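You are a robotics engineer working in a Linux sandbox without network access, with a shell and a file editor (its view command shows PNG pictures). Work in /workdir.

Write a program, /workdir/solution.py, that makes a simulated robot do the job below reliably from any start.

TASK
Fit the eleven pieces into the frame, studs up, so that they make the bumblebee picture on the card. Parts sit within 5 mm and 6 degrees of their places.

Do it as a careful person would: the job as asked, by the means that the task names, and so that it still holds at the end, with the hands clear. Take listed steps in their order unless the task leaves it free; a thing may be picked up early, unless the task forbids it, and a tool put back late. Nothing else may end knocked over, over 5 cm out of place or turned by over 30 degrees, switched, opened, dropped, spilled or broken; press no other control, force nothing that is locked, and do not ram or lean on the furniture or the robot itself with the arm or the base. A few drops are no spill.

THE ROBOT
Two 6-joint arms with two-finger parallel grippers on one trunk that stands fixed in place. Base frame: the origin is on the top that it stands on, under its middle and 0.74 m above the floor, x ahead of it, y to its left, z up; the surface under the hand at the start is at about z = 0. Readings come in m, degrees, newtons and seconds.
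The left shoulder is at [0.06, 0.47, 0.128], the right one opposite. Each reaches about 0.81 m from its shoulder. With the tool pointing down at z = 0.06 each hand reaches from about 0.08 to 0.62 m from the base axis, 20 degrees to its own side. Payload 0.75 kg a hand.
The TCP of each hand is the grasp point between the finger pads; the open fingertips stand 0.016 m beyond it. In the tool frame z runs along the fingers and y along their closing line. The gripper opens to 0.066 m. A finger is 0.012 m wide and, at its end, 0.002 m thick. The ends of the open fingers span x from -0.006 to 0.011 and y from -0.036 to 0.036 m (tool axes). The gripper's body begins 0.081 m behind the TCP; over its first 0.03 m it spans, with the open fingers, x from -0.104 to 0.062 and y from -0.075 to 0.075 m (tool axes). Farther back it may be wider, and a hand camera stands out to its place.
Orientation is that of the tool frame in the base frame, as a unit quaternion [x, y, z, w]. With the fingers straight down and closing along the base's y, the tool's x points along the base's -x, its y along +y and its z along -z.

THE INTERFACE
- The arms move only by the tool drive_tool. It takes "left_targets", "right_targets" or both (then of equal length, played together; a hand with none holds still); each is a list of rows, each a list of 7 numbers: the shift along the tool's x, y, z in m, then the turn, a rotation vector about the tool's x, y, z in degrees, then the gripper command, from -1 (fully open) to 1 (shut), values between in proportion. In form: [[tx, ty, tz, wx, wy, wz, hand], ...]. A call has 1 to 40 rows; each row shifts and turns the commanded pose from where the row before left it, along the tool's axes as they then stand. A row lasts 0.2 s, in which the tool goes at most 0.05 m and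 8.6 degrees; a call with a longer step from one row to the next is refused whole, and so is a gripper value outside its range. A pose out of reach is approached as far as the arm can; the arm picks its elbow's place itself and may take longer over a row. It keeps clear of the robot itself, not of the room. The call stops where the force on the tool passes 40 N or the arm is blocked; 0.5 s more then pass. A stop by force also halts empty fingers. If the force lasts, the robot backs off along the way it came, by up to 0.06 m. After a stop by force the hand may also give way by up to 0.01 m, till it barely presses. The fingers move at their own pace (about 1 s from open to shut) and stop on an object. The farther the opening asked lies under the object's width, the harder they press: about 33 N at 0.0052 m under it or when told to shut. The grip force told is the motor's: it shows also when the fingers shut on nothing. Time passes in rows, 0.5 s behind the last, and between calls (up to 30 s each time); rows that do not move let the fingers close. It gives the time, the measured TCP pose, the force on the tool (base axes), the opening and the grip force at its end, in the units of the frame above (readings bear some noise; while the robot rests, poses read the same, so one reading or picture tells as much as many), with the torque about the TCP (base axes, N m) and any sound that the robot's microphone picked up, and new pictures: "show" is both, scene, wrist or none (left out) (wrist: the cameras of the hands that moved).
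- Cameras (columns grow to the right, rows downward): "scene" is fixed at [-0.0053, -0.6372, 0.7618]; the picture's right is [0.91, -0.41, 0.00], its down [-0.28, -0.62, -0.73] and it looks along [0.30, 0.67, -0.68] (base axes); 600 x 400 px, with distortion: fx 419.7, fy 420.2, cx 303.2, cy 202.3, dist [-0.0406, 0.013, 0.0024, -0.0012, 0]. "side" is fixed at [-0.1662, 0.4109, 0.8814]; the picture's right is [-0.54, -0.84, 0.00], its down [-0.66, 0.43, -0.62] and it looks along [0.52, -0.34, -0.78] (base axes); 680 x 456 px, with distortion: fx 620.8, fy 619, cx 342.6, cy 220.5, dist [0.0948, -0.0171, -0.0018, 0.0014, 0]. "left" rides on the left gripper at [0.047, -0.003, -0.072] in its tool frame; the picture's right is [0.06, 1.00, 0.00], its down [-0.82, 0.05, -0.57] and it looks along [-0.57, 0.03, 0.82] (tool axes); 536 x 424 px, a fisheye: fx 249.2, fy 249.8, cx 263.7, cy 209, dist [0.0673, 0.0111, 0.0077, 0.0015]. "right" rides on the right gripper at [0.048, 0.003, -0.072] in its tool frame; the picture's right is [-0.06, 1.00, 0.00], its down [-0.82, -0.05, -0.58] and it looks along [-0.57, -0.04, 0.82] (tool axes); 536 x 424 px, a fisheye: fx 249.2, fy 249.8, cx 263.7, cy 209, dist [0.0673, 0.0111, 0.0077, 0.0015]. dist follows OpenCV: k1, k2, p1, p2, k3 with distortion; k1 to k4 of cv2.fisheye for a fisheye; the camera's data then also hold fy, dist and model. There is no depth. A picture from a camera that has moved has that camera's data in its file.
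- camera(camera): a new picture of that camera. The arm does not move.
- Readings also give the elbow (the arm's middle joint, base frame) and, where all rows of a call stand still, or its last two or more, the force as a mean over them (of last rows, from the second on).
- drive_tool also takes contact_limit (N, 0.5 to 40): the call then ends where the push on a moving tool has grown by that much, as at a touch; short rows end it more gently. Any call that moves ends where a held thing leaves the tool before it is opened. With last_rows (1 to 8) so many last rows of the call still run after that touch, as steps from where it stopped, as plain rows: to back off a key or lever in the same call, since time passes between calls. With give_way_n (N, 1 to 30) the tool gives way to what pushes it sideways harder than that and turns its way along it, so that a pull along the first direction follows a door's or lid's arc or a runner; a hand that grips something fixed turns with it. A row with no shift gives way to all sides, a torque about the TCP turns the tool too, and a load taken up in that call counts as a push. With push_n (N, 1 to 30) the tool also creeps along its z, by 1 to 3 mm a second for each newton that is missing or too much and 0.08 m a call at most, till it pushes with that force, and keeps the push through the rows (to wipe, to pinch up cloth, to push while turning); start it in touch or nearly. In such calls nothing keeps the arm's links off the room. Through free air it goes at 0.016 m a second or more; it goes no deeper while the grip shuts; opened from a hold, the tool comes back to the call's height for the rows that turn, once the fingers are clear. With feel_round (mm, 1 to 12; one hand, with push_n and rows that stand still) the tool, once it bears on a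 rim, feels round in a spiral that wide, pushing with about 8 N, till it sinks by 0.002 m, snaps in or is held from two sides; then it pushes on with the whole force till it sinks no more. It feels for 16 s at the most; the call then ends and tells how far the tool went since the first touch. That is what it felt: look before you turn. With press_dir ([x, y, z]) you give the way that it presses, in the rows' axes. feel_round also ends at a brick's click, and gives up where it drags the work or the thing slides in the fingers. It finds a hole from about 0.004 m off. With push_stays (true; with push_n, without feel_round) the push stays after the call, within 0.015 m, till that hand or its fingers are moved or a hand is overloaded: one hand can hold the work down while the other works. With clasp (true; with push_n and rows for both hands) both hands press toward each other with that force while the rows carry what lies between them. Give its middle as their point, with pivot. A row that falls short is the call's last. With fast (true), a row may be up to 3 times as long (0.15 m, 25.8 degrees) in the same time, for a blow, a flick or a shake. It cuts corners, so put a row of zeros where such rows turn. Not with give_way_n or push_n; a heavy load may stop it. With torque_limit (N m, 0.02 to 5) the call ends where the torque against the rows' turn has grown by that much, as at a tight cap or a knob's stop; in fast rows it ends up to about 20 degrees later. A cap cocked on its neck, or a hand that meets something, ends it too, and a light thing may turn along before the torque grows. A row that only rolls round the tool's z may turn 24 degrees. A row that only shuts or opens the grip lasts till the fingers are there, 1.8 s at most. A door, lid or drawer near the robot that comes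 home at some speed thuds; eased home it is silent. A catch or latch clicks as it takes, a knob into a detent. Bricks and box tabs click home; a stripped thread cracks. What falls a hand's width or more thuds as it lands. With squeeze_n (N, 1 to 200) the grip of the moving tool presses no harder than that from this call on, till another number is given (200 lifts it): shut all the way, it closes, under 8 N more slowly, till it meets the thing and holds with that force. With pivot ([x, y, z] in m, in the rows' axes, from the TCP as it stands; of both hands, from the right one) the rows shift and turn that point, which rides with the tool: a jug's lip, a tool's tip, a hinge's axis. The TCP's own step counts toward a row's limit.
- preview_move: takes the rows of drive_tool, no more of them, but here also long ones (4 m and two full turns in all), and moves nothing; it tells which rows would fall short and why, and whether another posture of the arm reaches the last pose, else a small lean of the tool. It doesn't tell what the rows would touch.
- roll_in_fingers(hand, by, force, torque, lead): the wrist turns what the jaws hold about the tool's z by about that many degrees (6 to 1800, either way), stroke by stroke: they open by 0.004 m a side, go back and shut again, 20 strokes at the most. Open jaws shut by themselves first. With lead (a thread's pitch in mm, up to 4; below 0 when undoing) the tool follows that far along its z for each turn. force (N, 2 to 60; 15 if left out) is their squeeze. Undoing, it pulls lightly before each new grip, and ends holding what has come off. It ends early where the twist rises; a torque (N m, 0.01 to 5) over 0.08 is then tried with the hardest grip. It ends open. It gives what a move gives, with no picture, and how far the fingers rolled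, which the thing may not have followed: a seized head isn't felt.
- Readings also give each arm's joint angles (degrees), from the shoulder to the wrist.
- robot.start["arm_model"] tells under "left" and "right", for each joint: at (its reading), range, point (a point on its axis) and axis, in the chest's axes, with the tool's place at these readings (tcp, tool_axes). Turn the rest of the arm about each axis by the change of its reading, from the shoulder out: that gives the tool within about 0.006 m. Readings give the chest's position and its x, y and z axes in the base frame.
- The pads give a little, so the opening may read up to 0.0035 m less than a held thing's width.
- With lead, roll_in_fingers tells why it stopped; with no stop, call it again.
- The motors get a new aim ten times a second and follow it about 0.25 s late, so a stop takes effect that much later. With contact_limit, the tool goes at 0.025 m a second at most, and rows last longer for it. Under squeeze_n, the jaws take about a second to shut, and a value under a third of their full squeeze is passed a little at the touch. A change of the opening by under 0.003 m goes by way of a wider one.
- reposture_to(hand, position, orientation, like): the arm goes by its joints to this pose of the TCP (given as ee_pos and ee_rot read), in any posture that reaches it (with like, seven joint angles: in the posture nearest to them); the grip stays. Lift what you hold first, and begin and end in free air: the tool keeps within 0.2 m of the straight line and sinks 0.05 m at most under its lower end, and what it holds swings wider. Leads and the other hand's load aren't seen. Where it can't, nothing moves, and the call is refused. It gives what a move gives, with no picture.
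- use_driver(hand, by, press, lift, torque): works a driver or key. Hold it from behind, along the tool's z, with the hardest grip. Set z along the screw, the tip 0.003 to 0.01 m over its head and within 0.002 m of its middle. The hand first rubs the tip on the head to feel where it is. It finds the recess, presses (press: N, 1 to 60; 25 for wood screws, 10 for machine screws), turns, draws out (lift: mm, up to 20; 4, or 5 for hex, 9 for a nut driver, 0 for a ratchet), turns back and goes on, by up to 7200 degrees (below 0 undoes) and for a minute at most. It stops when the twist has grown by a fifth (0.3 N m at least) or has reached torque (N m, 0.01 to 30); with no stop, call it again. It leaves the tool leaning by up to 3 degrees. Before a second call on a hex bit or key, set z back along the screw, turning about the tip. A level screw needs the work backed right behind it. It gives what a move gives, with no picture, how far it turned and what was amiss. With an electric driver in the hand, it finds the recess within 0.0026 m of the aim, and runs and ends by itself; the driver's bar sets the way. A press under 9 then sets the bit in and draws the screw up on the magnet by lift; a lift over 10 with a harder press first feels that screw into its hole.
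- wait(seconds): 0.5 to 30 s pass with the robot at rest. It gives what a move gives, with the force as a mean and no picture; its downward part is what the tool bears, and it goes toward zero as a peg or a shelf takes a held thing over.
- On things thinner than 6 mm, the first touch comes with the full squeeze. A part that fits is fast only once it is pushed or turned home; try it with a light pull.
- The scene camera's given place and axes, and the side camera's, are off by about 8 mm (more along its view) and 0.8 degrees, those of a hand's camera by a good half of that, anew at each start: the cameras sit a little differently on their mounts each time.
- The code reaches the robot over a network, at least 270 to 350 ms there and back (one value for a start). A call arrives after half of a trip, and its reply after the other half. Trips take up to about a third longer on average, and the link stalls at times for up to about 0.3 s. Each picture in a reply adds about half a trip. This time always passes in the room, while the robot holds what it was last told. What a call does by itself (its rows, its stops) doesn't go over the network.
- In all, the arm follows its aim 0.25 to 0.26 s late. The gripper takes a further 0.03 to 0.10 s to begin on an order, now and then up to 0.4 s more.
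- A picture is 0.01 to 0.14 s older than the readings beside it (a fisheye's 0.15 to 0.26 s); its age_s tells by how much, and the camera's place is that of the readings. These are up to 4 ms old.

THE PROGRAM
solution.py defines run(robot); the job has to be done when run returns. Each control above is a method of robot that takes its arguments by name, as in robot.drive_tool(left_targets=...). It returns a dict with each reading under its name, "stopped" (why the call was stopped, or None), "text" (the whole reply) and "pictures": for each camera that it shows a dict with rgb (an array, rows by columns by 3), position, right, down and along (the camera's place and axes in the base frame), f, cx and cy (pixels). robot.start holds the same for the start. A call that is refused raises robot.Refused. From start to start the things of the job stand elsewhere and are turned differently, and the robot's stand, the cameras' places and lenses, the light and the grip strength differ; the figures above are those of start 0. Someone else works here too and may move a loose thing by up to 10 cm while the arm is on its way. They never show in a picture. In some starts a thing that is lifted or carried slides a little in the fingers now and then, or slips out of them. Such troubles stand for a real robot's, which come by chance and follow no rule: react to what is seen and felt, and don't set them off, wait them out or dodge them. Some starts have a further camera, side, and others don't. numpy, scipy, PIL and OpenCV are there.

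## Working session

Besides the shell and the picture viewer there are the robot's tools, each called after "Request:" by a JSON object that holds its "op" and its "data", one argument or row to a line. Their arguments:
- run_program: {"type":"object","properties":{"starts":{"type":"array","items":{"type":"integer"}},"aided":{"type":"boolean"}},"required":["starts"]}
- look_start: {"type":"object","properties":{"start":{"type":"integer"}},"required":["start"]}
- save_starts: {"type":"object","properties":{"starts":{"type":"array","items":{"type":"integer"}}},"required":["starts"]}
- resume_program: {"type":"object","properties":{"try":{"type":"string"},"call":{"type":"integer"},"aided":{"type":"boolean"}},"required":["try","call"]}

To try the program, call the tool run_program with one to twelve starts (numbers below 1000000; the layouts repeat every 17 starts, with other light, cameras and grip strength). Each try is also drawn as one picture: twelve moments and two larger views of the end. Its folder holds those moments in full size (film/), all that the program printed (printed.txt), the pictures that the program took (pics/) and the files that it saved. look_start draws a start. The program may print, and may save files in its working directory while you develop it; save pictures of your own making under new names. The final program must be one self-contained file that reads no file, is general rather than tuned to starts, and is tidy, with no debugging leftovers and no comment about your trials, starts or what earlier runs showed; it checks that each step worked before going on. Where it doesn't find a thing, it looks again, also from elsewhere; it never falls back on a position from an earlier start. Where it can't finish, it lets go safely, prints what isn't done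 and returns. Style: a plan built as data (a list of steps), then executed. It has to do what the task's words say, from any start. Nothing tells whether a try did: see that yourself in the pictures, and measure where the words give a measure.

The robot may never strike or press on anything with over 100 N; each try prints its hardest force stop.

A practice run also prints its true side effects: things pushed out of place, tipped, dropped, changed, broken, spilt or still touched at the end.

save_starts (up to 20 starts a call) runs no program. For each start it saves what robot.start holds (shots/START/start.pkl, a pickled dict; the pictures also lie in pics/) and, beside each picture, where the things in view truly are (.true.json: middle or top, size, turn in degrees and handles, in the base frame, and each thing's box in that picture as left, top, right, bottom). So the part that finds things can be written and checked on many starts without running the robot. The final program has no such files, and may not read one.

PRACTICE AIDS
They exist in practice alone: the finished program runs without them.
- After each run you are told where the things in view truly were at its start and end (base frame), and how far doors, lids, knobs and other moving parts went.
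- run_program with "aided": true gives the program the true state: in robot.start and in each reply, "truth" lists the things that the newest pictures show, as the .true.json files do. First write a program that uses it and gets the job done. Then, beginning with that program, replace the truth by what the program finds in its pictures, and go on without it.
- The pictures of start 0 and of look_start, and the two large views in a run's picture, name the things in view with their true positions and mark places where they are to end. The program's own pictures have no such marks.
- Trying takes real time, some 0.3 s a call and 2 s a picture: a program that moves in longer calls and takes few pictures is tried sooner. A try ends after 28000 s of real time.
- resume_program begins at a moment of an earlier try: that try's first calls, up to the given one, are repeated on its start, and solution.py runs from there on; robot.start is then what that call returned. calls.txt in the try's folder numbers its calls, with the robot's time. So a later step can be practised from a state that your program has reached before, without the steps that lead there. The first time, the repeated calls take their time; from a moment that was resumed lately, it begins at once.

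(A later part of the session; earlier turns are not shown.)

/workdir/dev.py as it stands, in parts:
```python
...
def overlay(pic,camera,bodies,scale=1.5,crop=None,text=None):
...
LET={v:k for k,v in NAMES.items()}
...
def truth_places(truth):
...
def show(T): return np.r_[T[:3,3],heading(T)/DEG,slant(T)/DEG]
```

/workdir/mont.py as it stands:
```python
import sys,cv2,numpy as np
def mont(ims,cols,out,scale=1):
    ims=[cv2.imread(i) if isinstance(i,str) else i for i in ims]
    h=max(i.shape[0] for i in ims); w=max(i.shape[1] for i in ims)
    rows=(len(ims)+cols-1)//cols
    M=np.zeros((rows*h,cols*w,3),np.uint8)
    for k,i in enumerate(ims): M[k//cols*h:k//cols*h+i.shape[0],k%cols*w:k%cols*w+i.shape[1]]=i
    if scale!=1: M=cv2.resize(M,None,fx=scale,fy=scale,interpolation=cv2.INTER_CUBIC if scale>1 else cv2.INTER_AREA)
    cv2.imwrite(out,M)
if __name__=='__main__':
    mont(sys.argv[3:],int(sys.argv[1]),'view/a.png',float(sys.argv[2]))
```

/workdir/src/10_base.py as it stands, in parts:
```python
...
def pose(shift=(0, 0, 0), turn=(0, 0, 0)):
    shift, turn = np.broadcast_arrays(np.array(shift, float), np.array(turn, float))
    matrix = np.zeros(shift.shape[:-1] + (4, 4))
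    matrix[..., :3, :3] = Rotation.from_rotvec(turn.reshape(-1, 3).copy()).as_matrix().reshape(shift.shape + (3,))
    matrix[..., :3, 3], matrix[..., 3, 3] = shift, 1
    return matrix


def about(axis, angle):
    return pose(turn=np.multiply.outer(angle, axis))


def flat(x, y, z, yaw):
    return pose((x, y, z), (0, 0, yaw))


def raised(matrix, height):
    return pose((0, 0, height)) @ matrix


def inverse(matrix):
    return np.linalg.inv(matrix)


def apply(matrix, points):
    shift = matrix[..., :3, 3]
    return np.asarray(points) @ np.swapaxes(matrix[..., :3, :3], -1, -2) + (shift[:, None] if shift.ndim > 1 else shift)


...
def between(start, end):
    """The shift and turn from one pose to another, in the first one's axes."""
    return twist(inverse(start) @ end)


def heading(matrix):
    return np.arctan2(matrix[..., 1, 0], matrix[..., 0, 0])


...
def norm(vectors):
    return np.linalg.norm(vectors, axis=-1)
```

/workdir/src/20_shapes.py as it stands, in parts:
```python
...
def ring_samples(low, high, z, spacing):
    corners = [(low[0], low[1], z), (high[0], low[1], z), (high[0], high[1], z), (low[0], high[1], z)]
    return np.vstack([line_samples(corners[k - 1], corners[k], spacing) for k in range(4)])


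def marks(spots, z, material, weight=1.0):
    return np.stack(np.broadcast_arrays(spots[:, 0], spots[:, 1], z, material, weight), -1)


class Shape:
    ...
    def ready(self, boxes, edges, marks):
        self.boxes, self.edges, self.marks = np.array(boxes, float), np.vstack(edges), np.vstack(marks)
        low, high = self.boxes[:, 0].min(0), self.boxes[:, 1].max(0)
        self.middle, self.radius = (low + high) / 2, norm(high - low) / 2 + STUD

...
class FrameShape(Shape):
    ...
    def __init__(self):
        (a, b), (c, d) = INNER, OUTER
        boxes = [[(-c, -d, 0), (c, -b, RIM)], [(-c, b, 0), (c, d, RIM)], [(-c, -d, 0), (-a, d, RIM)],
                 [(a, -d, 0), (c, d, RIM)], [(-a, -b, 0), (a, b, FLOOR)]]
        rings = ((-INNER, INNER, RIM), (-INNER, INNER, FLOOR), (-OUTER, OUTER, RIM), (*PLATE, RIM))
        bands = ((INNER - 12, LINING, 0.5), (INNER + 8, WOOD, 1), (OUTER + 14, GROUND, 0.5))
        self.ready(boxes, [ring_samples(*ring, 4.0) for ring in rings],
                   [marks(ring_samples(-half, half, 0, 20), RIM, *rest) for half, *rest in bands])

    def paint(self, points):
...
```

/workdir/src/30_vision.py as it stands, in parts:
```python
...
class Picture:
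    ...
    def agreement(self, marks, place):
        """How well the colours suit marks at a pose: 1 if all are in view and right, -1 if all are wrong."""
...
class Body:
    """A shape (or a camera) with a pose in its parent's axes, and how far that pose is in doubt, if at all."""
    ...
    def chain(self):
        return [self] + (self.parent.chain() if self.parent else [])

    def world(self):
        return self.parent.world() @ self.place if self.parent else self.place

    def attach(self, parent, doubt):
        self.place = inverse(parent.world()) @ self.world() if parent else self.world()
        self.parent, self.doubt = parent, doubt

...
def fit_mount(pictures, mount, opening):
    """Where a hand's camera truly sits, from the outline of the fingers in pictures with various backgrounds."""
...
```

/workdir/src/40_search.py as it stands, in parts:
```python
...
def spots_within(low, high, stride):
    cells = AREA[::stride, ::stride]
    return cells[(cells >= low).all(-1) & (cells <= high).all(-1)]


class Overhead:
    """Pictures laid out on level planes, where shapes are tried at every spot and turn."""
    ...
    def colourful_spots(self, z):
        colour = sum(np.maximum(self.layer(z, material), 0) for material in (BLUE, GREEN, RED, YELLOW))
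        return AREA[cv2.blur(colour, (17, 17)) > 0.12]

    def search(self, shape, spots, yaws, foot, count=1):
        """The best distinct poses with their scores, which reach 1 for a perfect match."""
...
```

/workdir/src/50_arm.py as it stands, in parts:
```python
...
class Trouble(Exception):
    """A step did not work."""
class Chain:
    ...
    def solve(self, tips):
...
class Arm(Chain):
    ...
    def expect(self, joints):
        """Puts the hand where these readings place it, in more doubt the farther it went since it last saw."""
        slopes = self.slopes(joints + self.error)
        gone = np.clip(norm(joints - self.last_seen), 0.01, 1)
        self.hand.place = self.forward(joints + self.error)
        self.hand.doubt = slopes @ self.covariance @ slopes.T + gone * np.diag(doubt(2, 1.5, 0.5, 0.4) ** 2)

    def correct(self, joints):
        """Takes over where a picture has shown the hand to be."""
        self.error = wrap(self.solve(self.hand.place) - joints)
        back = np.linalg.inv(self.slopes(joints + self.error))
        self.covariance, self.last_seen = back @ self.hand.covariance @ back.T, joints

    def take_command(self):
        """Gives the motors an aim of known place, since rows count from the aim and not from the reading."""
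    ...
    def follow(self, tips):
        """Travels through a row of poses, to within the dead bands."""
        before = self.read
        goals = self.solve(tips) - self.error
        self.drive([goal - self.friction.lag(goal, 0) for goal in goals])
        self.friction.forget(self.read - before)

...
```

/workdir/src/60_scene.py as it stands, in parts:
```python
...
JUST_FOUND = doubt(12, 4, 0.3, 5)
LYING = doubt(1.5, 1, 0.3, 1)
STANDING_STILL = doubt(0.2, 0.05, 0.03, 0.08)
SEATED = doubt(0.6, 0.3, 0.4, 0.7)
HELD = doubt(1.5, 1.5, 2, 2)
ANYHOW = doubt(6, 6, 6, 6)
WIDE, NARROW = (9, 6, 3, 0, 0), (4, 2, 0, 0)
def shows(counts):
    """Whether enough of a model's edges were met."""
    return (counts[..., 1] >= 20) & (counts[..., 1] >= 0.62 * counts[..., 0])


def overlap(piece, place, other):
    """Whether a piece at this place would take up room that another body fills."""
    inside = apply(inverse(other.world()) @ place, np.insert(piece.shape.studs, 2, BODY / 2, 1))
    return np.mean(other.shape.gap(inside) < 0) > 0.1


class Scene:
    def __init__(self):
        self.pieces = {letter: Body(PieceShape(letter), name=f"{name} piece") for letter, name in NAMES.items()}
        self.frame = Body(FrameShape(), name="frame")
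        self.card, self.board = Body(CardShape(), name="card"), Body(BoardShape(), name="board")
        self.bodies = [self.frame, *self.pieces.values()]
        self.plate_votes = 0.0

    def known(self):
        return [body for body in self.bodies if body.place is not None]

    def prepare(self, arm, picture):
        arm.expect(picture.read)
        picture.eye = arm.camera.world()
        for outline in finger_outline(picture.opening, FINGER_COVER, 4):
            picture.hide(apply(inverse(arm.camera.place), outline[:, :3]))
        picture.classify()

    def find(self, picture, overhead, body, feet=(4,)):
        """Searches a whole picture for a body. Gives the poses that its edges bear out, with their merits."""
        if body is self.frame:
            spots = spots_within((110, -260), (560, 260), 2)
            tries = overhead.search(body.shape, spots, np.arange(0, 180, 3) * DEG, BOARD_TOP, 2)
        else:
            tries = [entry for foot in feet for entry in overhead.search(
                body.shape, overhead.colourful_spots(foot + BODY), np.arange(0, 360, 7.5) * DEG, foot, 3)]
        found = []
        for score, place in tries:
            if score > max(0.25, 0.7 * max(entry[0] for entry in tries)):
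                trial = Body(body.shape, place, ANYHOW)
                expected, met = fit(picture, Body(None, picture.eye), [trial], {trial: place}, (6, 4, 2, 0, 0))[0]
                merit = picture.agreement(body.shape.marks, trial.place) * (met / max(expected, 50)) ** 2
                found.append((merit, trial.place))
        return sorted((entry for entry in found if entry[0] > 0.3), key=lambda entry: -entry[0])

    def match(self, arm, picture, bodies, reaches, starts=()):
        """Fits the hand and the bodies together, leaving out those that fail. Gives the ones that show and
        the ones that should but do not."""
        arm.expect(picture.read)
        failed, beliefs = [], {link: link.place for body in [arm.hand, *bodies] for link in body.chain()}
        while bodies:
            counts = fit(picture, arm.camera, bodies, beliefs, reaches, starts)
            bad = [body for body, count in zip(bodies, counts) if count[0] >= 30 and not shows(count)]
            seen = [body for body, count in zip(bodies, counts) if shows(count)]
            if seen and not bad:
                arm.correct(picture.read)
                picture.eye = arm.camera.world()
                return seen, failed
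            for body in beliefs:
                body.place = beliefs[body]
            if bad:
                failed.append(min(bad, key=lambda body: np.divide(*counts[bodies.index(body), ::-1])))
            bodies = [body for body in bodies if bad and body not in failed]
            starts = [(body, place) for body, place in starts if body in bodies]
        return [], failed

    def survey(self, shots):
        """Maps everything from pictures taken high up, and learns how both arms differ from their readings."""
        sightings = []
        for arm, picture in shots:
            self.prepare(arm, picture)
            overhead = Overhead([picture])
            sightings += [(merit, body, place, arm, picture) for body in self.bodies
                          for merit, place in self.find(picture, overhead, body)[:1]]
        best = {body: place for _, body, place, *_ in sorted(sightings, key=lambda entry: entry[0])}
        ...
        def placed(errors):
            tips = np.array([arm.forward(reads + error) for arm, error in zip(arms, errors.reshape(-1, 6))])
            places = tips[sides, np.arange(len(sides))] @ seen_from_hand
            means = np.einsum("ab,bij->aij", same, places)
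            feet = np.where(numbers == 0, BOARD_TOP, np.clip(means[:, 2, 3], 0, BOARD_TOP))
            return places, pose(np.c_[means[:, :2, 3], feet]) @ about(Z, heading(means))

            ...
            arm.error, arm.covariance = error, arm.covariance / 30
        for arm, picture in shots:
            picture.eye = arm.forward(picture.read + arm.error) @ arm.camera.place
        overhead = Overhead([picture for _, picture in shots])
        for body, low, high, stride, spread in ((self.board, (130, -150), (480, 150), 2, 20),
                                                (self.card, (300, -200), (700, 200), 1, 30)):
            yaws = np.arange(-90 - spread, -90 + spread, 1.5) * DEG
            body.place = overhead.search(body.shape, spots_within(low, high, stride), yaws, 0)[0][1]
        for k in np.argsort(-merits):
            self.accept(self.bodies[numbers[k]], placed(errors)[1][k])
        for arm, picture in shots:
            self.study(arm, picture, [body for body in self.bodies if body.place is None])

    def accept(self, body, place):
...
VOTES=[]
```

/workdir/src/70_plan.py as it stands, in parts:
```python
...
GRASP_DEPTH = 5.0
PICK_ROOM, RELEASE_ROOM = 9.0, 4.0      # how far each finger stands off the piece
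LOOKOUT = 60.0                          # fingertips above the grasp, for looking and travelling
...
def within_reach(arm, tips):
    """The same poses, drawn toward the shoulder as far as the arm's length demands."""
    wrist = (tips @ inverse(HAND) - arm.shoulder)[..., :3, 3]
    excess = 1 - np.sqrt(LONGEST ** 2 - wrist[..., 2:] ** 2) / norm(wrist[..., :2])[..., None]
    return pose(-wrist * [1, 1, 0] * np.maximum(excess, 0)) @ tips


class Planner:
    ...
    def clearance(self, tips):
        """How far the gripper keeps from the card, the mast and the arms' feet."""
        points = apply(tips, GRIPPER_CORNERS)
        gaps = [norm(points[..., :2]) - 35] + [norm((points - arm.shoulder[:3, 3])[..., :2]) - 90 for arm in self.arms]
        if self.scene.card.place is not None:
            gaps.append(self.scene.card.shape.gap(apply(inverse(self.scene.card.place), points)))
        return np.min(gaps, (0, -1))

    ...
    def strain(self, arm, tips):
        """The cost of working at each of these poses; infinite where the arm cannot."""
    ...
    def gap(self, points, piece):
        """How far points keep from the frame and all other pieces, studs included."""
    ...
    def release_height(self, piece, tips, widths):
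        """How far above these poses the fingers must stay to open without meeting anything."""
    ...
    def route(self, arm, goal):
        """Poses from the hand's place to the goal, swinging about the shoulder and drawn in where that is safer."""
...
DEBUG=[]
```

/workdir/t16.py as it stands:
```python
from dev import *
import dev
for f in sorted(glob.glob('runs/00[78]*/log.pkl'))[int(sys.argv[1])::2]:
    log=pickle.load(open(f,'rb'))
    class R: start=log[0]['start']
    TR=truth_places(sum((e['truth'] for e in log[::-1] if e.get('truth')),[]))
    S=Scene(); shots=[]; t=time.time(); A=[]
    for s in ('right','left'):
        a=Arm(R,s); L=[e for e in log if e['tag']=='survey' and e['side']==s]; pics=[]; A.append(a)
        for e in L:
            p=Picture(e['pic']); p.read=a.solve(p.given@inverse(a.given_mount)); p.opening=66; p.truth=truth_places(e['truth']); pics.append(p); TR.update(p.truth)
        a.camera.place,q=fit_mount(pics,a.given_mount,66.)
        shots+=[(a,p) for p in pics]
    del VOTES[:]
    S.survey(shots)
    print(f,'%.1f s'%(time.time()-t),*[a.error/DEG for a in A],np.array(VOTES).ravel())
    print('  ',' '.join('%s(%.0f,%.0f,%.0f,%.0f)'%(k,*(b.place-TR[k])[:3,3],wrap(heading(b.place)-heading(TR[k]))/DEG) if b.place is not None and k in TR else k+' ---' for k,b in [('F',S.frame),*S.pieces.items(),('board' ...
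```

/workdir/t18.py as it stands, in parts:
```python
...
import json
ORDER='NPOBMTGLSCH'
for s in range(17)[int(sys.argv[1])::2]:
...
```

```bash
cd /workdir; export OMP_NUM_THREADS=1 OPENBLAS_NUM_THREADS=1
python - <<'E'
s=open('src/20_shapes.py').read()
s=s.replace('''        self.ready(boxes, [ring_samples(*ring, 4.0) for ring in rings],
                   [marks(ring_samples(-half, half, 0, 20), RIM, *rest) for half, *rest in bands])
''','''        plate = ring_samples(PLATE[0] + 4, PLATE[1] - 4, 0, 16)
        self.ready(boxes, [ring_samples(*ring, 4.0) for ring in rings],
                   [marks(plate, RIM, GOLD), marks(-plate, RIM, WOOD),
                    *(marks(ring_samples(-half, half, 0, 20), RIM, *rest) for half, *rest in bands)])
''')
open('src/20_shapes.py','w').write(s)

s=open('src/60_scene.py').read()
a=s.index("    def find(self"); b=s.index("    def survey(self")
s=s[:a]+'''    def find(self, picture, overhead, body, feet=(4,)):
        """Searches a whole picture for a body. Gives the poses that its edges bear out, with their merits."""
        if body is self.frame:
            spots = spots_within((110, -260), (560, 260), 2)
            tries = overhead.search(body.shape, spots, np.arange(0, 180, 3) * DEG, BOARD_TOP, 2)
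            tries += [(score, place @ about(Z, np.pi)) for score, place in tries]
        else:
            tries = [entry for foot in feet for entry in overhead.search(
                body.shape, overhead.colourful_spots(foot + BODY), np.arange(0, 360, 7.5) * DEG, foot, 3)]
        found = []
        for score, place in tries:
            if score > max(0.25, 0.7 * max(entry[0] for entry in tries)):
                trial = Body(body.shape, place, ANYHOW)
                expected, met = fit(picture, Body(None, picture.eye), [trial], {trial: place}, (6, 4, 2, 0, 0))[0]
                merit = picture.agreement(body.shape.marks, trial.place) * (met / max(expected, 50)) ** 2
                found.append((merit, trial.place))
        return sorted((entry for entry in found if entry[0] > 0.3), key=lambda entry: -entry[0])

    def match(self, arm, picture, bodies, reaches, starts=()):
        """Fits the hand and the bodies together, leaving out those that fail. Gives the ones that show and
        the ones that should but do not."""
        arm.expect(picture.read)
        failed, beliefs = [], {link: link.place for body in [arm.hand, *bodies] for link in body.chain()}
        while bodies:
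            counts = fit(picture, arm.camera, bodies, beliefs, reaches, [s for s in starts if s[0] in bodies])
            picture.counts = dict(zip(bodies, counts))
            bad = [body for body, count in zip(bodies, counts) if count[0] >= 30 and not shows(count)]
            seen = [body for body, count in zip(bodies, counts) if shows(count)]
            if seen and not bad:
                arm.correct(picture.read)
                picture.eye = arm.camera.world()
                return seen, failed
            for body in beliefs:
                body.place = beliefs[body]
            failed += bad
            bodies = [body for body in bodies if bad and body not in bad]
        return [], failed

    def observe(self, arm, wanted=()):
        """Takes a picture and brings the map up to date. What is wanted, or is not where it was, is searched
        for. Gives the bodies that show."""
        picture = arm.photograph()
        self.prepare(arm, picture)
        reach = 110 + arm.hand.place[2, 3]
        near = [body for body in self.known() if norm((body.world() - arm.hand.place)[:2, 3]) < reach + body.shape.radius]
        seen, failed = self.match(arm, picture, near, WIDE)
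        overhead, starts = Overhead([picture]), []
        for body in self.bodies:
            if body not in seen and (body in wanted or body in failed):
                feet = (body.world()[2, 3],) if body.parent is arm.hand else (4, 19)
                places = [place for _, place in self.find(picture, overhead, body, feet) if self.free(body, place, seen)]
                if places and body.place is None:
                    self.enter(body, places[0])
                starts += [(body, inverse(body.parent.world()) @ p if body.parent else p) for p in places[:1]]
        if starts:
            seen = self.match(arm, picture, list(dict.fromkeys(near + [body for body, _ in starts])), NARROW, starts)[0]
        for body in seen:
            if body.parent is None:
                body.doubt = STANDING_STILL if body is self.frame else LYING
        self.picture = picture
        return seen

    def free(self, body, place, others):
        """Whether a piece at this pose leaves the room alone that other bodies fill."""
        if body is self.frame:
            return True
        inside = apply(place, np.insert(body.shape.studs, 2, BODY / 2, 1))
        return all(np.mean(other.shape.gap(apply(inverse(other.world()), inside)) < 0) < 0.1
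                   for other in [*others, self.card] if other.place is not None)

    def enter(self, body, place):
        """Puts a body on the map."""
        body.place = flat(*place[:2, 3], BOARD_TOP if body is self.frame else place[2, 3], heading(place))
        body.doubt = JUST_FOUND * ([1, 1, 0.02, 0.1, 0.1, 1] if body is self.frame else 1)

'''+s[b:]
a=s.index("        for k in np.argsort(-merits):")
s=s[:a]+'''        for k in np.argsort(-merits):
            body, place = self.bodies[numbers[k]], placed(errors)[1][k]
            if body.place is None and self.free(body, place, self.known()):
                self.enter(body, place)
'''
a=s.index("def overlap("); b=s.index("class Scene")
s=s[:a]+s[b:]
s=s.replace("        self.plate_votes = 0.0\n","")
open('src/60_scene.py','w').write(s)
s=open('src/70_plan.py').read()
s=s.replace("norm(points[..., :2]) - 35]","norm(points[..., :2]) - 55]")
open('src/70_plan.py','w').write(s)
s=open('t16.py').read()
s=s.replace("    del VOTES[:]\n","").replace(",np.array(VOTES).ravel()","")
open('t16.py','w').write(s)
E
cat > src/80_job.py <<'E'
# ---------------------------------------------------------------- doing the job

# Fingertips for looking over the table (x, y toward the arm's own side, z) and the hand's tilt in degrees.
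SURVEY_VIEWS = [(170, 300, 270, -12), (290, 280, 270, 2), (410, 320, 240, 14), (300, 90, 220, 12)]
FURTHER_VIEWS = [(520, 330, 170, 20), (430, 110, 170, 22), (170, 90, 200, 0), (110, 250, 170, -15), (330, 480, 220, 0)]
PARKED = (260, 450, 200, 0)
# Tolerances: sideways, height, tilt and yaw.
ROUGH = np.array([2.0, 2.0, 1.5 * DEG, 1.5 * DEG])
GRIPPING = np.array([1.2, 0.8, 1.2 * DEG, 1.2 * DEG])
FITTING = np.array([0.7, 1.2, 0.8 * DEG, 0.5 * DEG])
# Heights of a piece's underside over the frame's floor: above the other pieces, and between them but above the rim.
HOVER, SLIDE = BODY + STUD + 4, 12.5
OFF_THE_RIM = 1.2
ATTEMPTS = 8


def view_pose(arm, x, y, z, tilt_deg):
    return pose((x, np.copysign(y, arm.shoulder[1, 3]), z), (0, -tilt_deg * DEG, 0)) @ DOWN


def underside(piece):
    return piece.shape.edges[piece.shape.edges[:, 2] == 0, :3]


class Job:
    def __init__(self, robot):
        self.arms = [Arm(robot, side) for side in ("right", "left")]
        self.scene = Scene()
        self.planner = Planner(self.scene, self.arms)
        self.parked = set()

    # ---- moving and looking

    def rise(self, arm):
        """Straight up to travelling height, the first bit with care."""
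        start = arm.tip()
        height = BOARD_TOP + BODY - GRASP_DEPTH + LOOKOUT - start[2, 3]
        if height > 25:
            arm.reach(within_reach(arm, raised(start, 20)), ROUGH, tries=1)
        if height > 8:
            arm.follow(within_reach(arm, raised(start, height))[None])

    def move(self, arm, goal):
        self.rise(arm)
        arm.follow(self.planner.route(arm, within_reach(arm, goal)))

    def park(self, arm):
        if arm not in self.parked:
            self.move(arm, view_pose(arm, *PARKED))
            self.parked.add(arm)

    def travel(self, arm, goal):
        for other in self.arms:
            if other is not arm:
                self.park(other)
        self.parked.discard(arm)
        self.move(arm, goal)

    def look(self, arm, *wanted):
        seen = self.scene.observe(arm, wanted)
        for body in wanted:
            if body not in seen:
                raise Trouble(f"the {body.name} does not show")

    def locate(self, body):
        """Looks for a body, first where it was last, then from one viewpoint after another."""
        views = [(arm, view_pose(arm, *view)) for arm in self.arms for view in SURVEY_VIEWS + FURTHER_VIEWS]
        if body.place is not None:
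            last = body.world()[:3, 3]
            arm = min(self.arms, key=lambda arm: norm(last - arm.shoulder[:3, 3]))
            views.sort(key=lambda view: norm((view[1][:3, 3] - last)[:2]))
            views.insert(0, (arm, pose((*last[:2], 150), (0, -12 * DEG, 0)) @ DOWN))
        for arm, tip in views:
            if self.planner.strain(arm, within_reach(arm, raised(tip, 30))[None] @ pose((0, 0, 30)))[0] < 8:
                arm.opening = WIDEST
                self.travel(arm, tip)
                if body in self.scene.observe(arm, [body]):
                    return
        raise Trouble(f"the {body.name} is nowhere to be seen")

    # ---- handling one piece

    def home(self, piece):
        return self.scene.frame.place @ pose(piece.shape.home)

    def seated(self, piece):
        if piece.place is None:
            return False
        off = inverse(self.home(piece)) @ piece.world()
        return norm(off[:2, 3]) < 3.8 and abs(heading(off)) < 4.5 * DEG and apply(off, underside(piece))[:, 2].max() < 3.5

    def pick(self, arm, piece, grasp, width):
        planned = piece.world()
        arm.opening = min(width + 2 * PICK_ROOM, WIDEST)
        self.travel(arm, raised(planned @ grasp, LOOKOUT))
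        self.look(arm, piece)
        change = between(planned, piece.world())
        if norm(change[:3]) > 15 or norm(change[3:]) > 8 * DEG:
            raise Trouble(f"the {piece.name} has been moved")
        arm.reach(raised(piece.world() @ grasp, 15), ROUGH, tries=2)
        self.look(arm, piece)
        arm.reach(piece.world() @ grasp, GRIPPING)
        arm.grip(0)
        if not width - 6 < arm.width < width + 3:
            raise Trouble(f"the fingers missed the {piece.name}")
        piece.attach(arm.hand, HELD)
        self.rise(arm)
        self.look(arm, piece)

    def steer(self, arm, piece, goal, tolerances, rounds):
        """Brings the held piece to a pose in the frame's axes, checking by eye. Tells whether it got there."""
        frame = self.scene.frame
        for _ in range(rounds):
            arm.reach(frame.place @ goal, tolerances, piece.place)
            self.look(arm, piece, frame)
            if np.all(np.abs(between(frame.place @ goal, piece.world())) < 1.4 * np.repeat(tolerances, [2, 1, 2, 1])):
                return True
        return False

    def height(self, piece):
        return apply(inverse(self.home(piece)) @ piece.world(), underside(piece))[:, 2].max()

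    def insert(self, arm, piece, width):
        """Sinks the piece beside its neighbours, slides it up to them and lowers it as far as the fingers allow."""
        frame, shape = self.scene.frame, piece.shape
        at_rim = np.sign(shape.home[:2]) * (np.abs(shape.home[:2]) + shape.half > INNER - 1)
        aim = pose(shape.home - np.r_[OFF_THE_RIM * at_rim, 0])
        self.travel(arm, raised(frame.place @ aim @ inverse(piece.place), LOOKOUT))
        self.look(arm, piece, frame)
        for _ in range(6):
            entry, room = self.planner.entry(piece, frame.place @ aim)
            entry = inverse(frame.place) @ entry
            close = FITTING * [np.clip(room / 2.5, 0.5, 1.5), 1, 1, 1]
            self.steer(arm, piece, raised(entry, HOVER), close, 3)
            arm.reach(frame.place @ raised(entry, SLIDE), ROUGH * [1, 0.7, 1, 1], piece.place, 2)
            if room < 2 or self.height(piece) > BODY - 1:
                self.look(arm, piece, frame)
                if self.height(piece) > BODY - 1:
                    continue
            self.steer(arm, piece, raised(aim, SLIDE), FITTING, 3)
            tip = frame.place @ aim @ inverse(piece.place)
            level = max(self.planner.release_height(piece, tip[None], np.array([width]))[0], 1)
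            if level < SLIDE - 3:
                arm.reach(frame.place @ raised(aim, level), ROUGH, piece.place, 2)
                if self.height(piece) > level + 4:
                    continue
            return
        raise Trouble(f"the {piece.name} does not go in")

    def set_down(self, arm, piece, rest):
        self.travel(arm, raised(rest @ inverse(piece.place), LOOKOUT))
        self.look(arm, piece)
        arm.reach(raised(rest, 10), ROUGH, piece.place, 2)
        arm.reach(raised(rest, 1), ROUGH, piece.place, 2)

    def release(self, arm, piece, width, foot):
        """Opens the fingers; the piece comes to lie below where it hung, at the height of foot."""
        place = piece.world()
        arm.grip(width + 2 * RELEASE_ROOM)
        piece.parent, piece.place, piece.doubt = None, flat(*place[:2, 3], foot, heading(place)), LYING
        self.rise(arm)

    def carry(self, piece, shunned):
        """Takes the piece one stage on: home, or to a rest from where it can be gripped better."""
        home = self.home(piece)
        arm, grasp, width, target = self.planner.choose(piece, home, shunned)
        try:
            self.pick(arm, piece, grasp, width)
            if target is home:
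                self.insert(arm, piece, width)
            else:
                self.set_down(arm, piece, target)
        except Trouble:
            shunned.append(grasp)
            self.give_up(arm, piece, width)
            raise
        self.release(arm, piece, width, target[2, 3])
        self.look(arm, piece)

    def give_up(self, arm, piece, width):
        """Frees the hand: a piece still held is set down in a clear spot."""
        if piece.parent is arm.hand and arm.width > width - 8:
            rests = self.planner.rests(piece)
            costs = self.planner.strain(arm, rests @ inverse(piece.place)) + norm((rests - piece.world())[:, :2, 3]) / 100
            rest = rests[costs.argmin()]
            try:
                self.set_down(arm, piece, rest)
            except Trouble as trouble:
                print(trouble)
            self.release(arm, piece, width, rest[2, 3])
        elif piece.parent is arm.hand:
            piece.attach(None, ANYHOW)
        if arm.opening < width:
            arm.grip(width + 2 * RELEASE_ROOM)
        self.rise(arm)

    # ---- the steps of the plan

    def wake(self):
        for arm in self.arms:
            arm.take_command()
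        self.clear_away()

    def clear_away(self):
        for arm in self.arms:
            self.park(arm)

    def survey(self):
        shots = []
        for arm in self.arms:
            pictures = []
            for view in SURVEY_VIEWS:
                self.travel(arm, view_pose(arm, *view))
                pictures.append(arm.photograph())
            arm.camera.place, _ = fit_mount(pictures, arm.given_mount, arm.width)
            shots += [(arm, picture) for picture in pictures]
        self.scene.survey(shots)
        for body in self.scene.bodies:
            if body.place is None:
                self.locate(body)

    def fit_in(self, letter):
        piece, shunned, lost = self.scene.pieces[letter], [], False
        for _ in range(ATTEMPTS):
            try:
                if lost or piece.place is None:
                    self.locate(piece)
                lost = False
                if not self.seated(piece):
                    self.carry(piece, shunned)
                if self.seated(piece):
                    piece.attach(self.scene.frame, SEATED)
                    return
            except Trouble as trouble:
                print(trouble)
                lost = True
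        raise Trouble(f"the {piece.name} is not in its place")


# In this order nearly every piece can be slid up to its neighbours from a free side.
PLAN = [(Job.wake,), (Job.survey,), *((Job.fit_in, letter) for letter in "NPOBMTGLSCH"), (Job.clear_away,)]


def run(robot):
    job = Job(robot)
    for step, *arguments in PLAN:
        try:
            step(job, *arguments)
        except Trouble as trouble:
            print(f"Not done: {trouble}")
E
cat > trace.py <<'E'
"""development wrapper: runs src with logging"""
from dev import *
import dev, traceback, os
LOG=[]; TR={}; STATE={}
def K(b): return LET.get(b.name[:-6],'F')
def now(): return max(a.reply['time'] for a in STATE['job'].arms)
def say(*a): print('%6.1f'%now(),*a,file=STATE['out'],flush=True)
_photo=Arm.photograph
def photograph(a):
    r=a.robot.camera(camera=a.side); p=Picture(r['pictures'][a.side])
    a.read=p.read=a.solve(p.given@inverse(a.given_mount)); p.opening=a.width
    p.truth=truth_places(r.get('truth') or []); TR.update(p.truth); STATE['n']=STATE.get('n',0)+1
    S=STATE['job'].scene
    LOG.append(dict(tag='pic',n=STATE['n'],side=a.side,pic=p.data,read=p.read,width=a.width,truth=p.truth,error=a.error,cov=a.covariance,last=a.last_seen,mount=a.camera.place,card=S.card.place,board=S.board.place,
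        bodies={K(b):(b.place,b.doubt,'hand' if b.parent is a.hand else 'F' if b.parent is S.frame else None) for b in S.bodies}))
    return p
Arm.photograph=photograph
_obs=Scene.observe
def observe(S,a,wanted=()):
    t=time.time(); e0=a.tip(); LOG_n=len(LOG); seen=_obs(S,a,wanted); p=S.picture; LOG[LOG_n]['wanted']=[K(b) for b in wanted]
    txt=' '.join('%s%s%d/%d'%(K(b),'' if b in seen else '!',c[1],c[0]) for b,c in getattr(p,'counts',{}).items() if c[0]>0)
    extra=''
    for b in wanted:
        if b is not S.frame and b in seen:
            off=between(S.frame.place@pose(b.shape.home),b.world()); off[3:]/=DEG
            if norm(off[:2])<40:
                extra+=' off %s'%off.round(1)
                if K(b) in p.truth and 'F' in TR: o=between(TR['F']@pose(b.shape.home),p.truth[K(b)]); extra+=' true %s'%np.r_[o[:3],o[5]/DEG].round(1)
            if b.parent is a.hand and 'grasp' in STATE: o=between(STATE['grasp'],inverse(b.place)); o[3:]/=DEG; extra+=' held %s'%o.round(1)
    say('  look#%d'%STATE['n'],a.side[0],txt,'hand moved %s'%(a.tip()-e0)[:3,3].round(1),extra,'%.1fs'%(time.time()-t))
    try:
        os.makedirs('ov',exist_ok=True); cv2.imwrite('ov/%03d.jpg'%STATE['n'],overlay(p,a.camera,[b for b in S.known() if b in getattr(p,'counts',{}) or b in wanted],1.2,text='#%d '%STATE['n']+txt))
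    except Exception as e: say('overlay',e)
    return seen
Scene.observe=observe
_shift=Arm.shift_joints
def shift(a,change,**k):
    b,c0=a.read,a.command; d=_shift(a,change,**k); STATE['shifts']=STATE.get('shifts',0)+1
    LOG.append(dict(tag='shift',side=a.side,before=b,c0=c0,change=change,after=a.read,c1=a.command,force=a.reply[a.side+'_contact_force'],width=a.width)); return d
Arm.shift_joints=shift
_reach=Arm.reach
def reach(a,goal,tol,rider=np.eye(4),tries=4):
    n=STATE.get('shifts',0); m=_reach(a,goal,tol,rider,tries); o=between(pose(goal[:3,3]),a.tip()@rider@inverse(goal)@pose(goal[:3,3])); o[3:]/=DEG
    say('    reach z%.0f: %d steps, miss %s'%(goal[2,3],STATE.get('shifts',0)-n,o.round(1))); return m
Arm.reach=reach
_choose=Planner.choose
def choose(P,piece,home,shunned=()):
    arm,g,w,target=_choose(P,piece,home,shunned); STATE['grasp']=g
    say('PLAN',K(piece),arm.side,'w%d'%w,'at',g[:2,3],'tilt %.0f lean %.0f'%(np.arcsin(g[2,0])/DEG,np.arcsin(g[2,1])/DEG),'cost %.1f'%DEBUG[-1][0],'from',show(piece.world()).round(0),'home' if target is home else show(target))
    return arm,g,w,target
Planner.choose=choose
_grip=Arm.grip
def grip(a,o): _grip(a,o); say('    grip %.0f -> %.1f'%(o,a.width),a.reply.get(a.side+'_gripper_force'),a.reply.get('sound') or '')
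Arm.grip=grip
_T=Trouble.__init__
def tinit(s,m): Exception.__init__(s,m); say('TROUBLE',m)
Trouble.__init__=tinit
_J=Job.__init__
def jinit(j,robot): _J(j,robot); STATE['job']=j
Job.__init__=jinit
def main(robot,plan=None):
    STATE['out']=open('trace.txt','w'); LOG.append(dict(tag='start',start=robot.start))
    if plan is not None: PLAN[:]=plan
    try: dev.run(robot)
    except Exception: traceback.print_exc(file=sys.stdout)
    finally:
        pickle.dump(LOG,open('log.pkl','wb')); j=STATE['job']; S=j.scene
        print('t=%.0f'%now(),'pics',STATE.get('n'),'seated',''.join(k for k,p in S.pieces.items() if j.seated(p)))
E
mv trace.py tracer.py
cat > solution.py <<'E'
import sys; sys.path.insert(0,'/workdir')
import tracer
def run(robot):
    tracer.main(robot, tracer.PLAN[:6]+tracer.PLAN[-1:])
E
python t16.py 0 >o0.txt 2>&1 & python t16.py 1 > o1.txt 2>&1; wait; cat o0.txt o1.txt | grep -v runs; python -c "import solution"
```

```text
   F(6,-1,0,-0) H(3,-4,0,-1) C(7,1,0,-0) S(7,-1,0,-0) L(6,2,0,-0) G(7,-1,3,-0) P(5,1,0,-0) T(6,-0,-2,-0) O(-16,-3,9,-1) M(3,-3,0,-1) B(6,-1,-1,-0) N(7,0,2,-1) board(3,1,0,1) card(10,-1,0,0)
   F(-2,-2,0,-0) H(-5,-2,-0,1) C(1,0,1,-1) S(-4,-3,0,0) L(-5,1,0,-1) G(1,1,-1,-0) P(-4,-2,0,0) T(-4,-2,-3,0) O(0,1,-2,0) M(-5,-3,0,0) B(-5,-2,1,0) N(-4,-2,-1,0) board(-3,-1,0,1) card(2,-1,0,0)
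   F(6,-4,0,-1) H(7,-7,1,1) C(7,1,0,1) S(9,-3,-2,0) L(3,-90,-3,2) G(6,-4,0,-0) P(7,-4,-1,-0) T(8,-1,-4,0) O(7,-1,0,0) M(7,-2,0,-0) B(7,-4,0,0) N(7,-4,0,-0) board(3,-5,0,-1) card(11,-3,0,-1)
   F(0,-0,0,-1) H(-0,-1,0,-0) C(-0,2,4,-1) S(-1,1,2,-0) L(-4,-2,0,-1) G(-4,5,3,-1) P(0,2,0,-0) T(-3,1,-2,-0) O(-4,2,0,-0) M(-0,1,-1,-0) B(1,0,0,-0) N(0,2,1,-1) board(-1,1,0,-1) card(4,1,0,0)
   F(2,2,0,0) H(-3,2,2,0) C(5,2,2,0) S(0,-5,2,0) L(3,3,-4,-1) G(3,2,-2,-1) P(-1,-9,0,0) T(2,1,-5,-0) O(2,2,-4,-0) M(-0,0,0,-0) B(-2,2,1,-0) N(-1,-1,3,1) board(-1,1,0,1) card(7,1,0,0)
   F(4,-3,0,-0) H(3,-3,-1,-0) C(2,-2,5,-1) S(4,0,2,-0) L(-1,-3,0,-1) G(1,-2,-1,-1) P(3,-1,0,-1) T(1,-1,-0,-0) O(0,-2,0,-0) M(5,-3,0,-1) B(3,-2,0,-0) N(4,-1,0,-1) board(3,1,0,-1) card(8,-3,0,-1)
   F(5,1,0,0) H(3,-2,-1,0) C(2,-0,0,-0) S(3,-2,-0,1) L(2,-0,0,0) G(3,-1,0,0) P(3,-1,-1,0) T(5,0,-2,1) O(4,-0,-1,-0) M(3,-1,0,0) B(2,-2,0,0) N(1,-4,0,0) board(6,1,0,0) card(9,1,0,0)
   F(1,1,0,0) H(-2,1,0,1) C(1,-0,0,1) S(-1,1,0,0) L(2,0,-1,0) G(2,-3,4,1) P(-1,1,0,0) T(2,0,-3,-0) O(1,-0,0,-0) M(-1,1,-0,1) B(0,0,0,0) N(-2,-0,0,0) board(-1,1,0,1) card(6,3,0,-1)
```

Request:
{"op": "run_program", "data": {
  "starts": [0,2,8],
  "aided": true
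}}

```text
start 0: the program ran to its end; ended at 340 s after 165 calls; force stops 0; side effects: none; picture: runs/009_start0/film.png
truly, at the start (base frame, m): mosaic frame middle [0.365, 0.005, 0.018], turned -90.0 degrees; hooked mosaic piece middle [0.226, 0.236, 0.018], turned 14.0 degrees; chunky mosaic piece middle [0.357, -0.158, 0.018], turned -91.0 degrees; square mosaic piece middle [0.221, 0.091, 0.018], turned -86.0 degrees; large corner mosaic piece middle [0.445, -0.32, 0.018], turned -90.0 degrees; long stepped mosaic piece middle [0.298, -0.328, 0.018], turned 23.0 degrees; pronged mosaic piece middle [0.311, 0.236, 0.018], turned -25.0 degrees; straight mosaic piece middle [0.241, -0.184, 0.018], turned 115.0 degrees; short stepped mosaic piece middle [0.154, -0.125, 0.009], turned 27.0 degrees; small corner mosaic piece middle [0.429, 0.357, 0.018], turned -172.0 degrees; branched mosaic piece middle [0.435, 0.193, 0.018], turned 11.0 degrees; notched mosaic piece middle [0.326, 0.347, 0.018], turned 66.0 degrees; grey project board middle [0.345, 0.005, 0.007], turned -90.0 degrees; picture card middle [0.623, 0.024, 0.133], turned -89.0 degrees
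truly, at the end (base frame, m): mosaic frame middle [0.365, 0.005, 0.018], turned -90.0 degrees; hooked mosaic piece middle [0.226, 0.236, 0.018], turned 14.0 degrees; chunky mosaic piece middle [0.357, -0.158, 0.018], turned -91.0 degrees; square mosaic piece middle [0.221, 0.091, 0.018], turned -86.0 degrees; large corner mosaic piece middle [0.445, -0.32, 0.018], turned -90.0 degrees; long stepped mosaic piece middle [0.298, -0.328, 0.018], turned 23.0 degrees; pronged mosaic piece middle [0.353, -0.068, 0.026], turned -90.0 degrees; straight mosaic piece middle [0.241, -0.184, 0.018], turned 115.0 degrees; short stepped mosaic piece middle [0.343, -0.007, 0.026], turned -90.0 degrees; small corner mosaic piece middle [0.429, 0.357, 0.018], turned -172.0 degrees; branched mosaic piece middle [0.32, 0.029, 0.026], turned -90.0 degrees; notched mosaic piece middle [0.317, -0.056, 0.026], turned -90.0 degrees; red t-shirt middle [0.315, 0.699, 0.024], its own corners (two of the hem, then the upper outer ends) [[0.345, 0.706, 0.001], [0.323, 0.718, 0.001], [0.266, 0.675, 0.001], [0.331, 0.779, 0.007]], the middle of its top edge [0.316, 0.638, 0.01], 23% lying open; teal t-shirt middle [0.072, 0.708, 0.028], its own corners (two of the hem, then the upper outer ends) [[0.037, 0.746, 0.002], [0.097, 0.733, 0.002], [0.114, 0.773, 0.011], [0.006, 0.686, 0.001]], the middle of its top edge [0.098, 0.652, 0.015], 20% lying open
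t=340 pics 45 seated POBN

start 2: the program ran to its end; ended at 289 s after 154 calls; force stops 0; side effects: none; picture: runs/009_start2/film.png
truly, at the start (base frame, m): mosaic frame middle [0.33, 0.017, 0.018], turned 85.0 degrees; hooked mosaic piece middle [0.507, 0.389, 0.009], turned -168.0 degrees; chunky mosaic piece middle [-0.001, -0.223, 0.009], turned -89.0 degrees; square mosaic piece middle [0.075, 0.078, 0.009], turned -128.0 degrees; large corner mosaic piece middle [0.325, -0.289, 0.018], turned 87.0 degrees; long stepped mosaic piece middle [0.213, -0.197, 0.018], turned 107.0 degrees; pronged mosaic piece middle [0.246, 0.198, 0.018], turned 98.0 degrees; straight mosaic piece middle [0.426, -0.264, 0.018], turned 87.0 degrees; short stepped mosaic piece middle [0.336, -0.193, 0.018], turned -38.0 degrees; small corner mosaic piece middle [0.376, 0.181, 0.018], turned 175.0 degrees; branched mosaic piece middle [0.487, 0.281, 0.009], turned 96.0 degrees; notched mosaic piece middle [0.092, 0.289, 0.009], turned -55.0 degrees; grey project board middle [0.295, 0.005, 0.007], turned -90.0 degrees; picture card middle [0.58, 0.005, 0.133], turned -90.0 degrees
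truly, at the end (base frame, m): mosaic frame middle [0.33, 0.017, 0.018], turned 85.0 degrees; hooked mosaic piece middle [0.507, 0.389, 0.009], turned -168.0 degrees; chunky mosaic piece middle [-0.001, -0.223, 0.009], turned -89.0 degrees; square mosaic piece middle [0.075, 0.078, 0.009], turned -128.0 degrees; large corner mosaic piece middle [0.325, -0.289, 0.018], turned 87.0 degrees; long stepped mosaic piece middle [0.213, -0.197, 0.018], turned 107.0 degrees; pronged mosaic piece middle [0.349, 0.088, 0.026], turned 85.0 degrees; straight mosaic piece middle [0.426, -0.264, 0.018], turned 87.0 degrees; short stepped mosaic piece middle [0.354, 0.028, 0.026], turned 85.0 degrees; small corner mosaic piece middle [0.376, 0.181, 0.018], turned 175.0 degrees; branched mosaic piece middle [0.374, -0.011, 0.026], turned 85.0 degrees; notched mosaic piece middle [0.384, 0.073, 0.026], turned 85.0 degrees; red t-shirt middle [0.265, 0.699, 0.024], its own corners (two of the hem, then the upper outer ends) [[0.295, 0.706, 0.001], [0.273, 0.718, 0.001], [0.216, 0.676, 0.001], [0.281, 0.779, 0.007]], the middle of its top edge [0.266, 0.638, 0.01], 23% lying open; teal t-shirt middle [0.022, 0.708, 0.028], its own corners (two of the hem, then the upper outer ends) [[-0.013, 0.746, 0.002], [0.047, 0.733, 0.002], [0.063, 0.773, 0.011], [-0.044, 0.686, 0.001]], the middle of its top edge [0.048, 0.652, 0.015], 20% lying open
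t=289 pics 44 seated POBN

start 8: the program ran to its end; ended at 278 s after 147 calls; force stops 0; side effects: none; picture: runs/009_start8/film.png
truly, at the start (base frame, m): mosaic frame middle [0.304, 0.01, 0.018], turned 167.0 degrees; hooked mosaic piece middle [0.383, 0.295, 0.018], turned -114.0 degrees; chunky mosaic piece middle [0.047, -0.141, 0.009], turned 40.0 degrees; square mosaic piece middle [0.108, -0.045, 0.009], turned -6.0 degrees; large corner mosaic piece middle [0.489, -0.416, 0.009], turned 118.0 degrees; long stepped mosaic piece middle [0.1, -0.328, 0.009], turned -136.0 degrees; pronged mosaic piece middle [0.18, 0.242, 0.018], turned -80.0 degrees; straight mosaic piece middle [0.243, -0.156, 0.018], turned 11.0 degrees; short stepped mosaic piece middle [0.299, -0.297, 0.018], turned -94.0 degrees; small corner mosaic piece middle [0.4, 0.19, 0.018], turned 0.0 degrees; branched mosaic piece middle [0.28, 0.342, 0.018], turned -67.0 degrees; notched mosaic piece middle [0.073, 0.281, 0.009], turned 5.0 degrees; grey project board middle [0.295, 0.005, 0.007], turned -90.0 degrees; picture card middle [0.58, 0.005, 0.133], turned -90.0 degrees
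truly, at the end (base frame, m): mosaic frame middle [0.304, 0.01, 0.018], turned 167.0 degrees; hooked mosaic piece middle [0.383, 0.295, 0.018], turned -114.0 degrees; chunky mosaic piece middle [0.047, -0.141, 0.009], turned 40.0 degrees; square mosaic piece middle [0.108, -0.045, 0.009], turned -6.0 degrees; large corner mosaic piece middle [0.489, -0.416, 0.009], turned 118.0 degrees; long stepped mosaic piece middle [0.1, -0.328, 0.009], turned -136.0 degrees; pronged mosaic piece middle [0.238, 0.038, 0.026], turned 167.0 degrees; straight mosaic piece middle [0.243, -0.156, 0.018], turned 11.0 degrees; short stepped mosaic piece middle [0.298, 0.035, 0.026], turned 167.0 degrees; small corner mosaic piece middle [0.4, 0.19, 0.018], turned 0.0 degrees; branched mosaic piece middle [0.338, 0.05, 0.026], turned 167.0 degrees; notched mosaic piece middle [0.257, 0.071, 0.026], turned 167.0 degrees; red t-shirt middle [0.265, 0.699, 0.024], its own corners (two of the hem, then the upper outer ends) [[0.295, 0.706, 0.001], [0.273, 0.718, 0.001], [0.216, 0.675, 0.001], [0.281, 0.779, 0.007]], the middle of its top edge [0.266, 0.638, 0.01], 23% lying open; teal t-shirt middle [0.022, 0.708, 0.028], its own corners (two of the hem, then the upper outer ends) [[-0.013, 0.746, 0.002], [0.047, 0.733, 0.002], [0.064, 0.773, 0.011], [-0.044, 0.686, 0.001]], the middle of its top edge [0.048, 0.652, 0.015], 20% lying open
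t=278 pics 43 seated POBN
```

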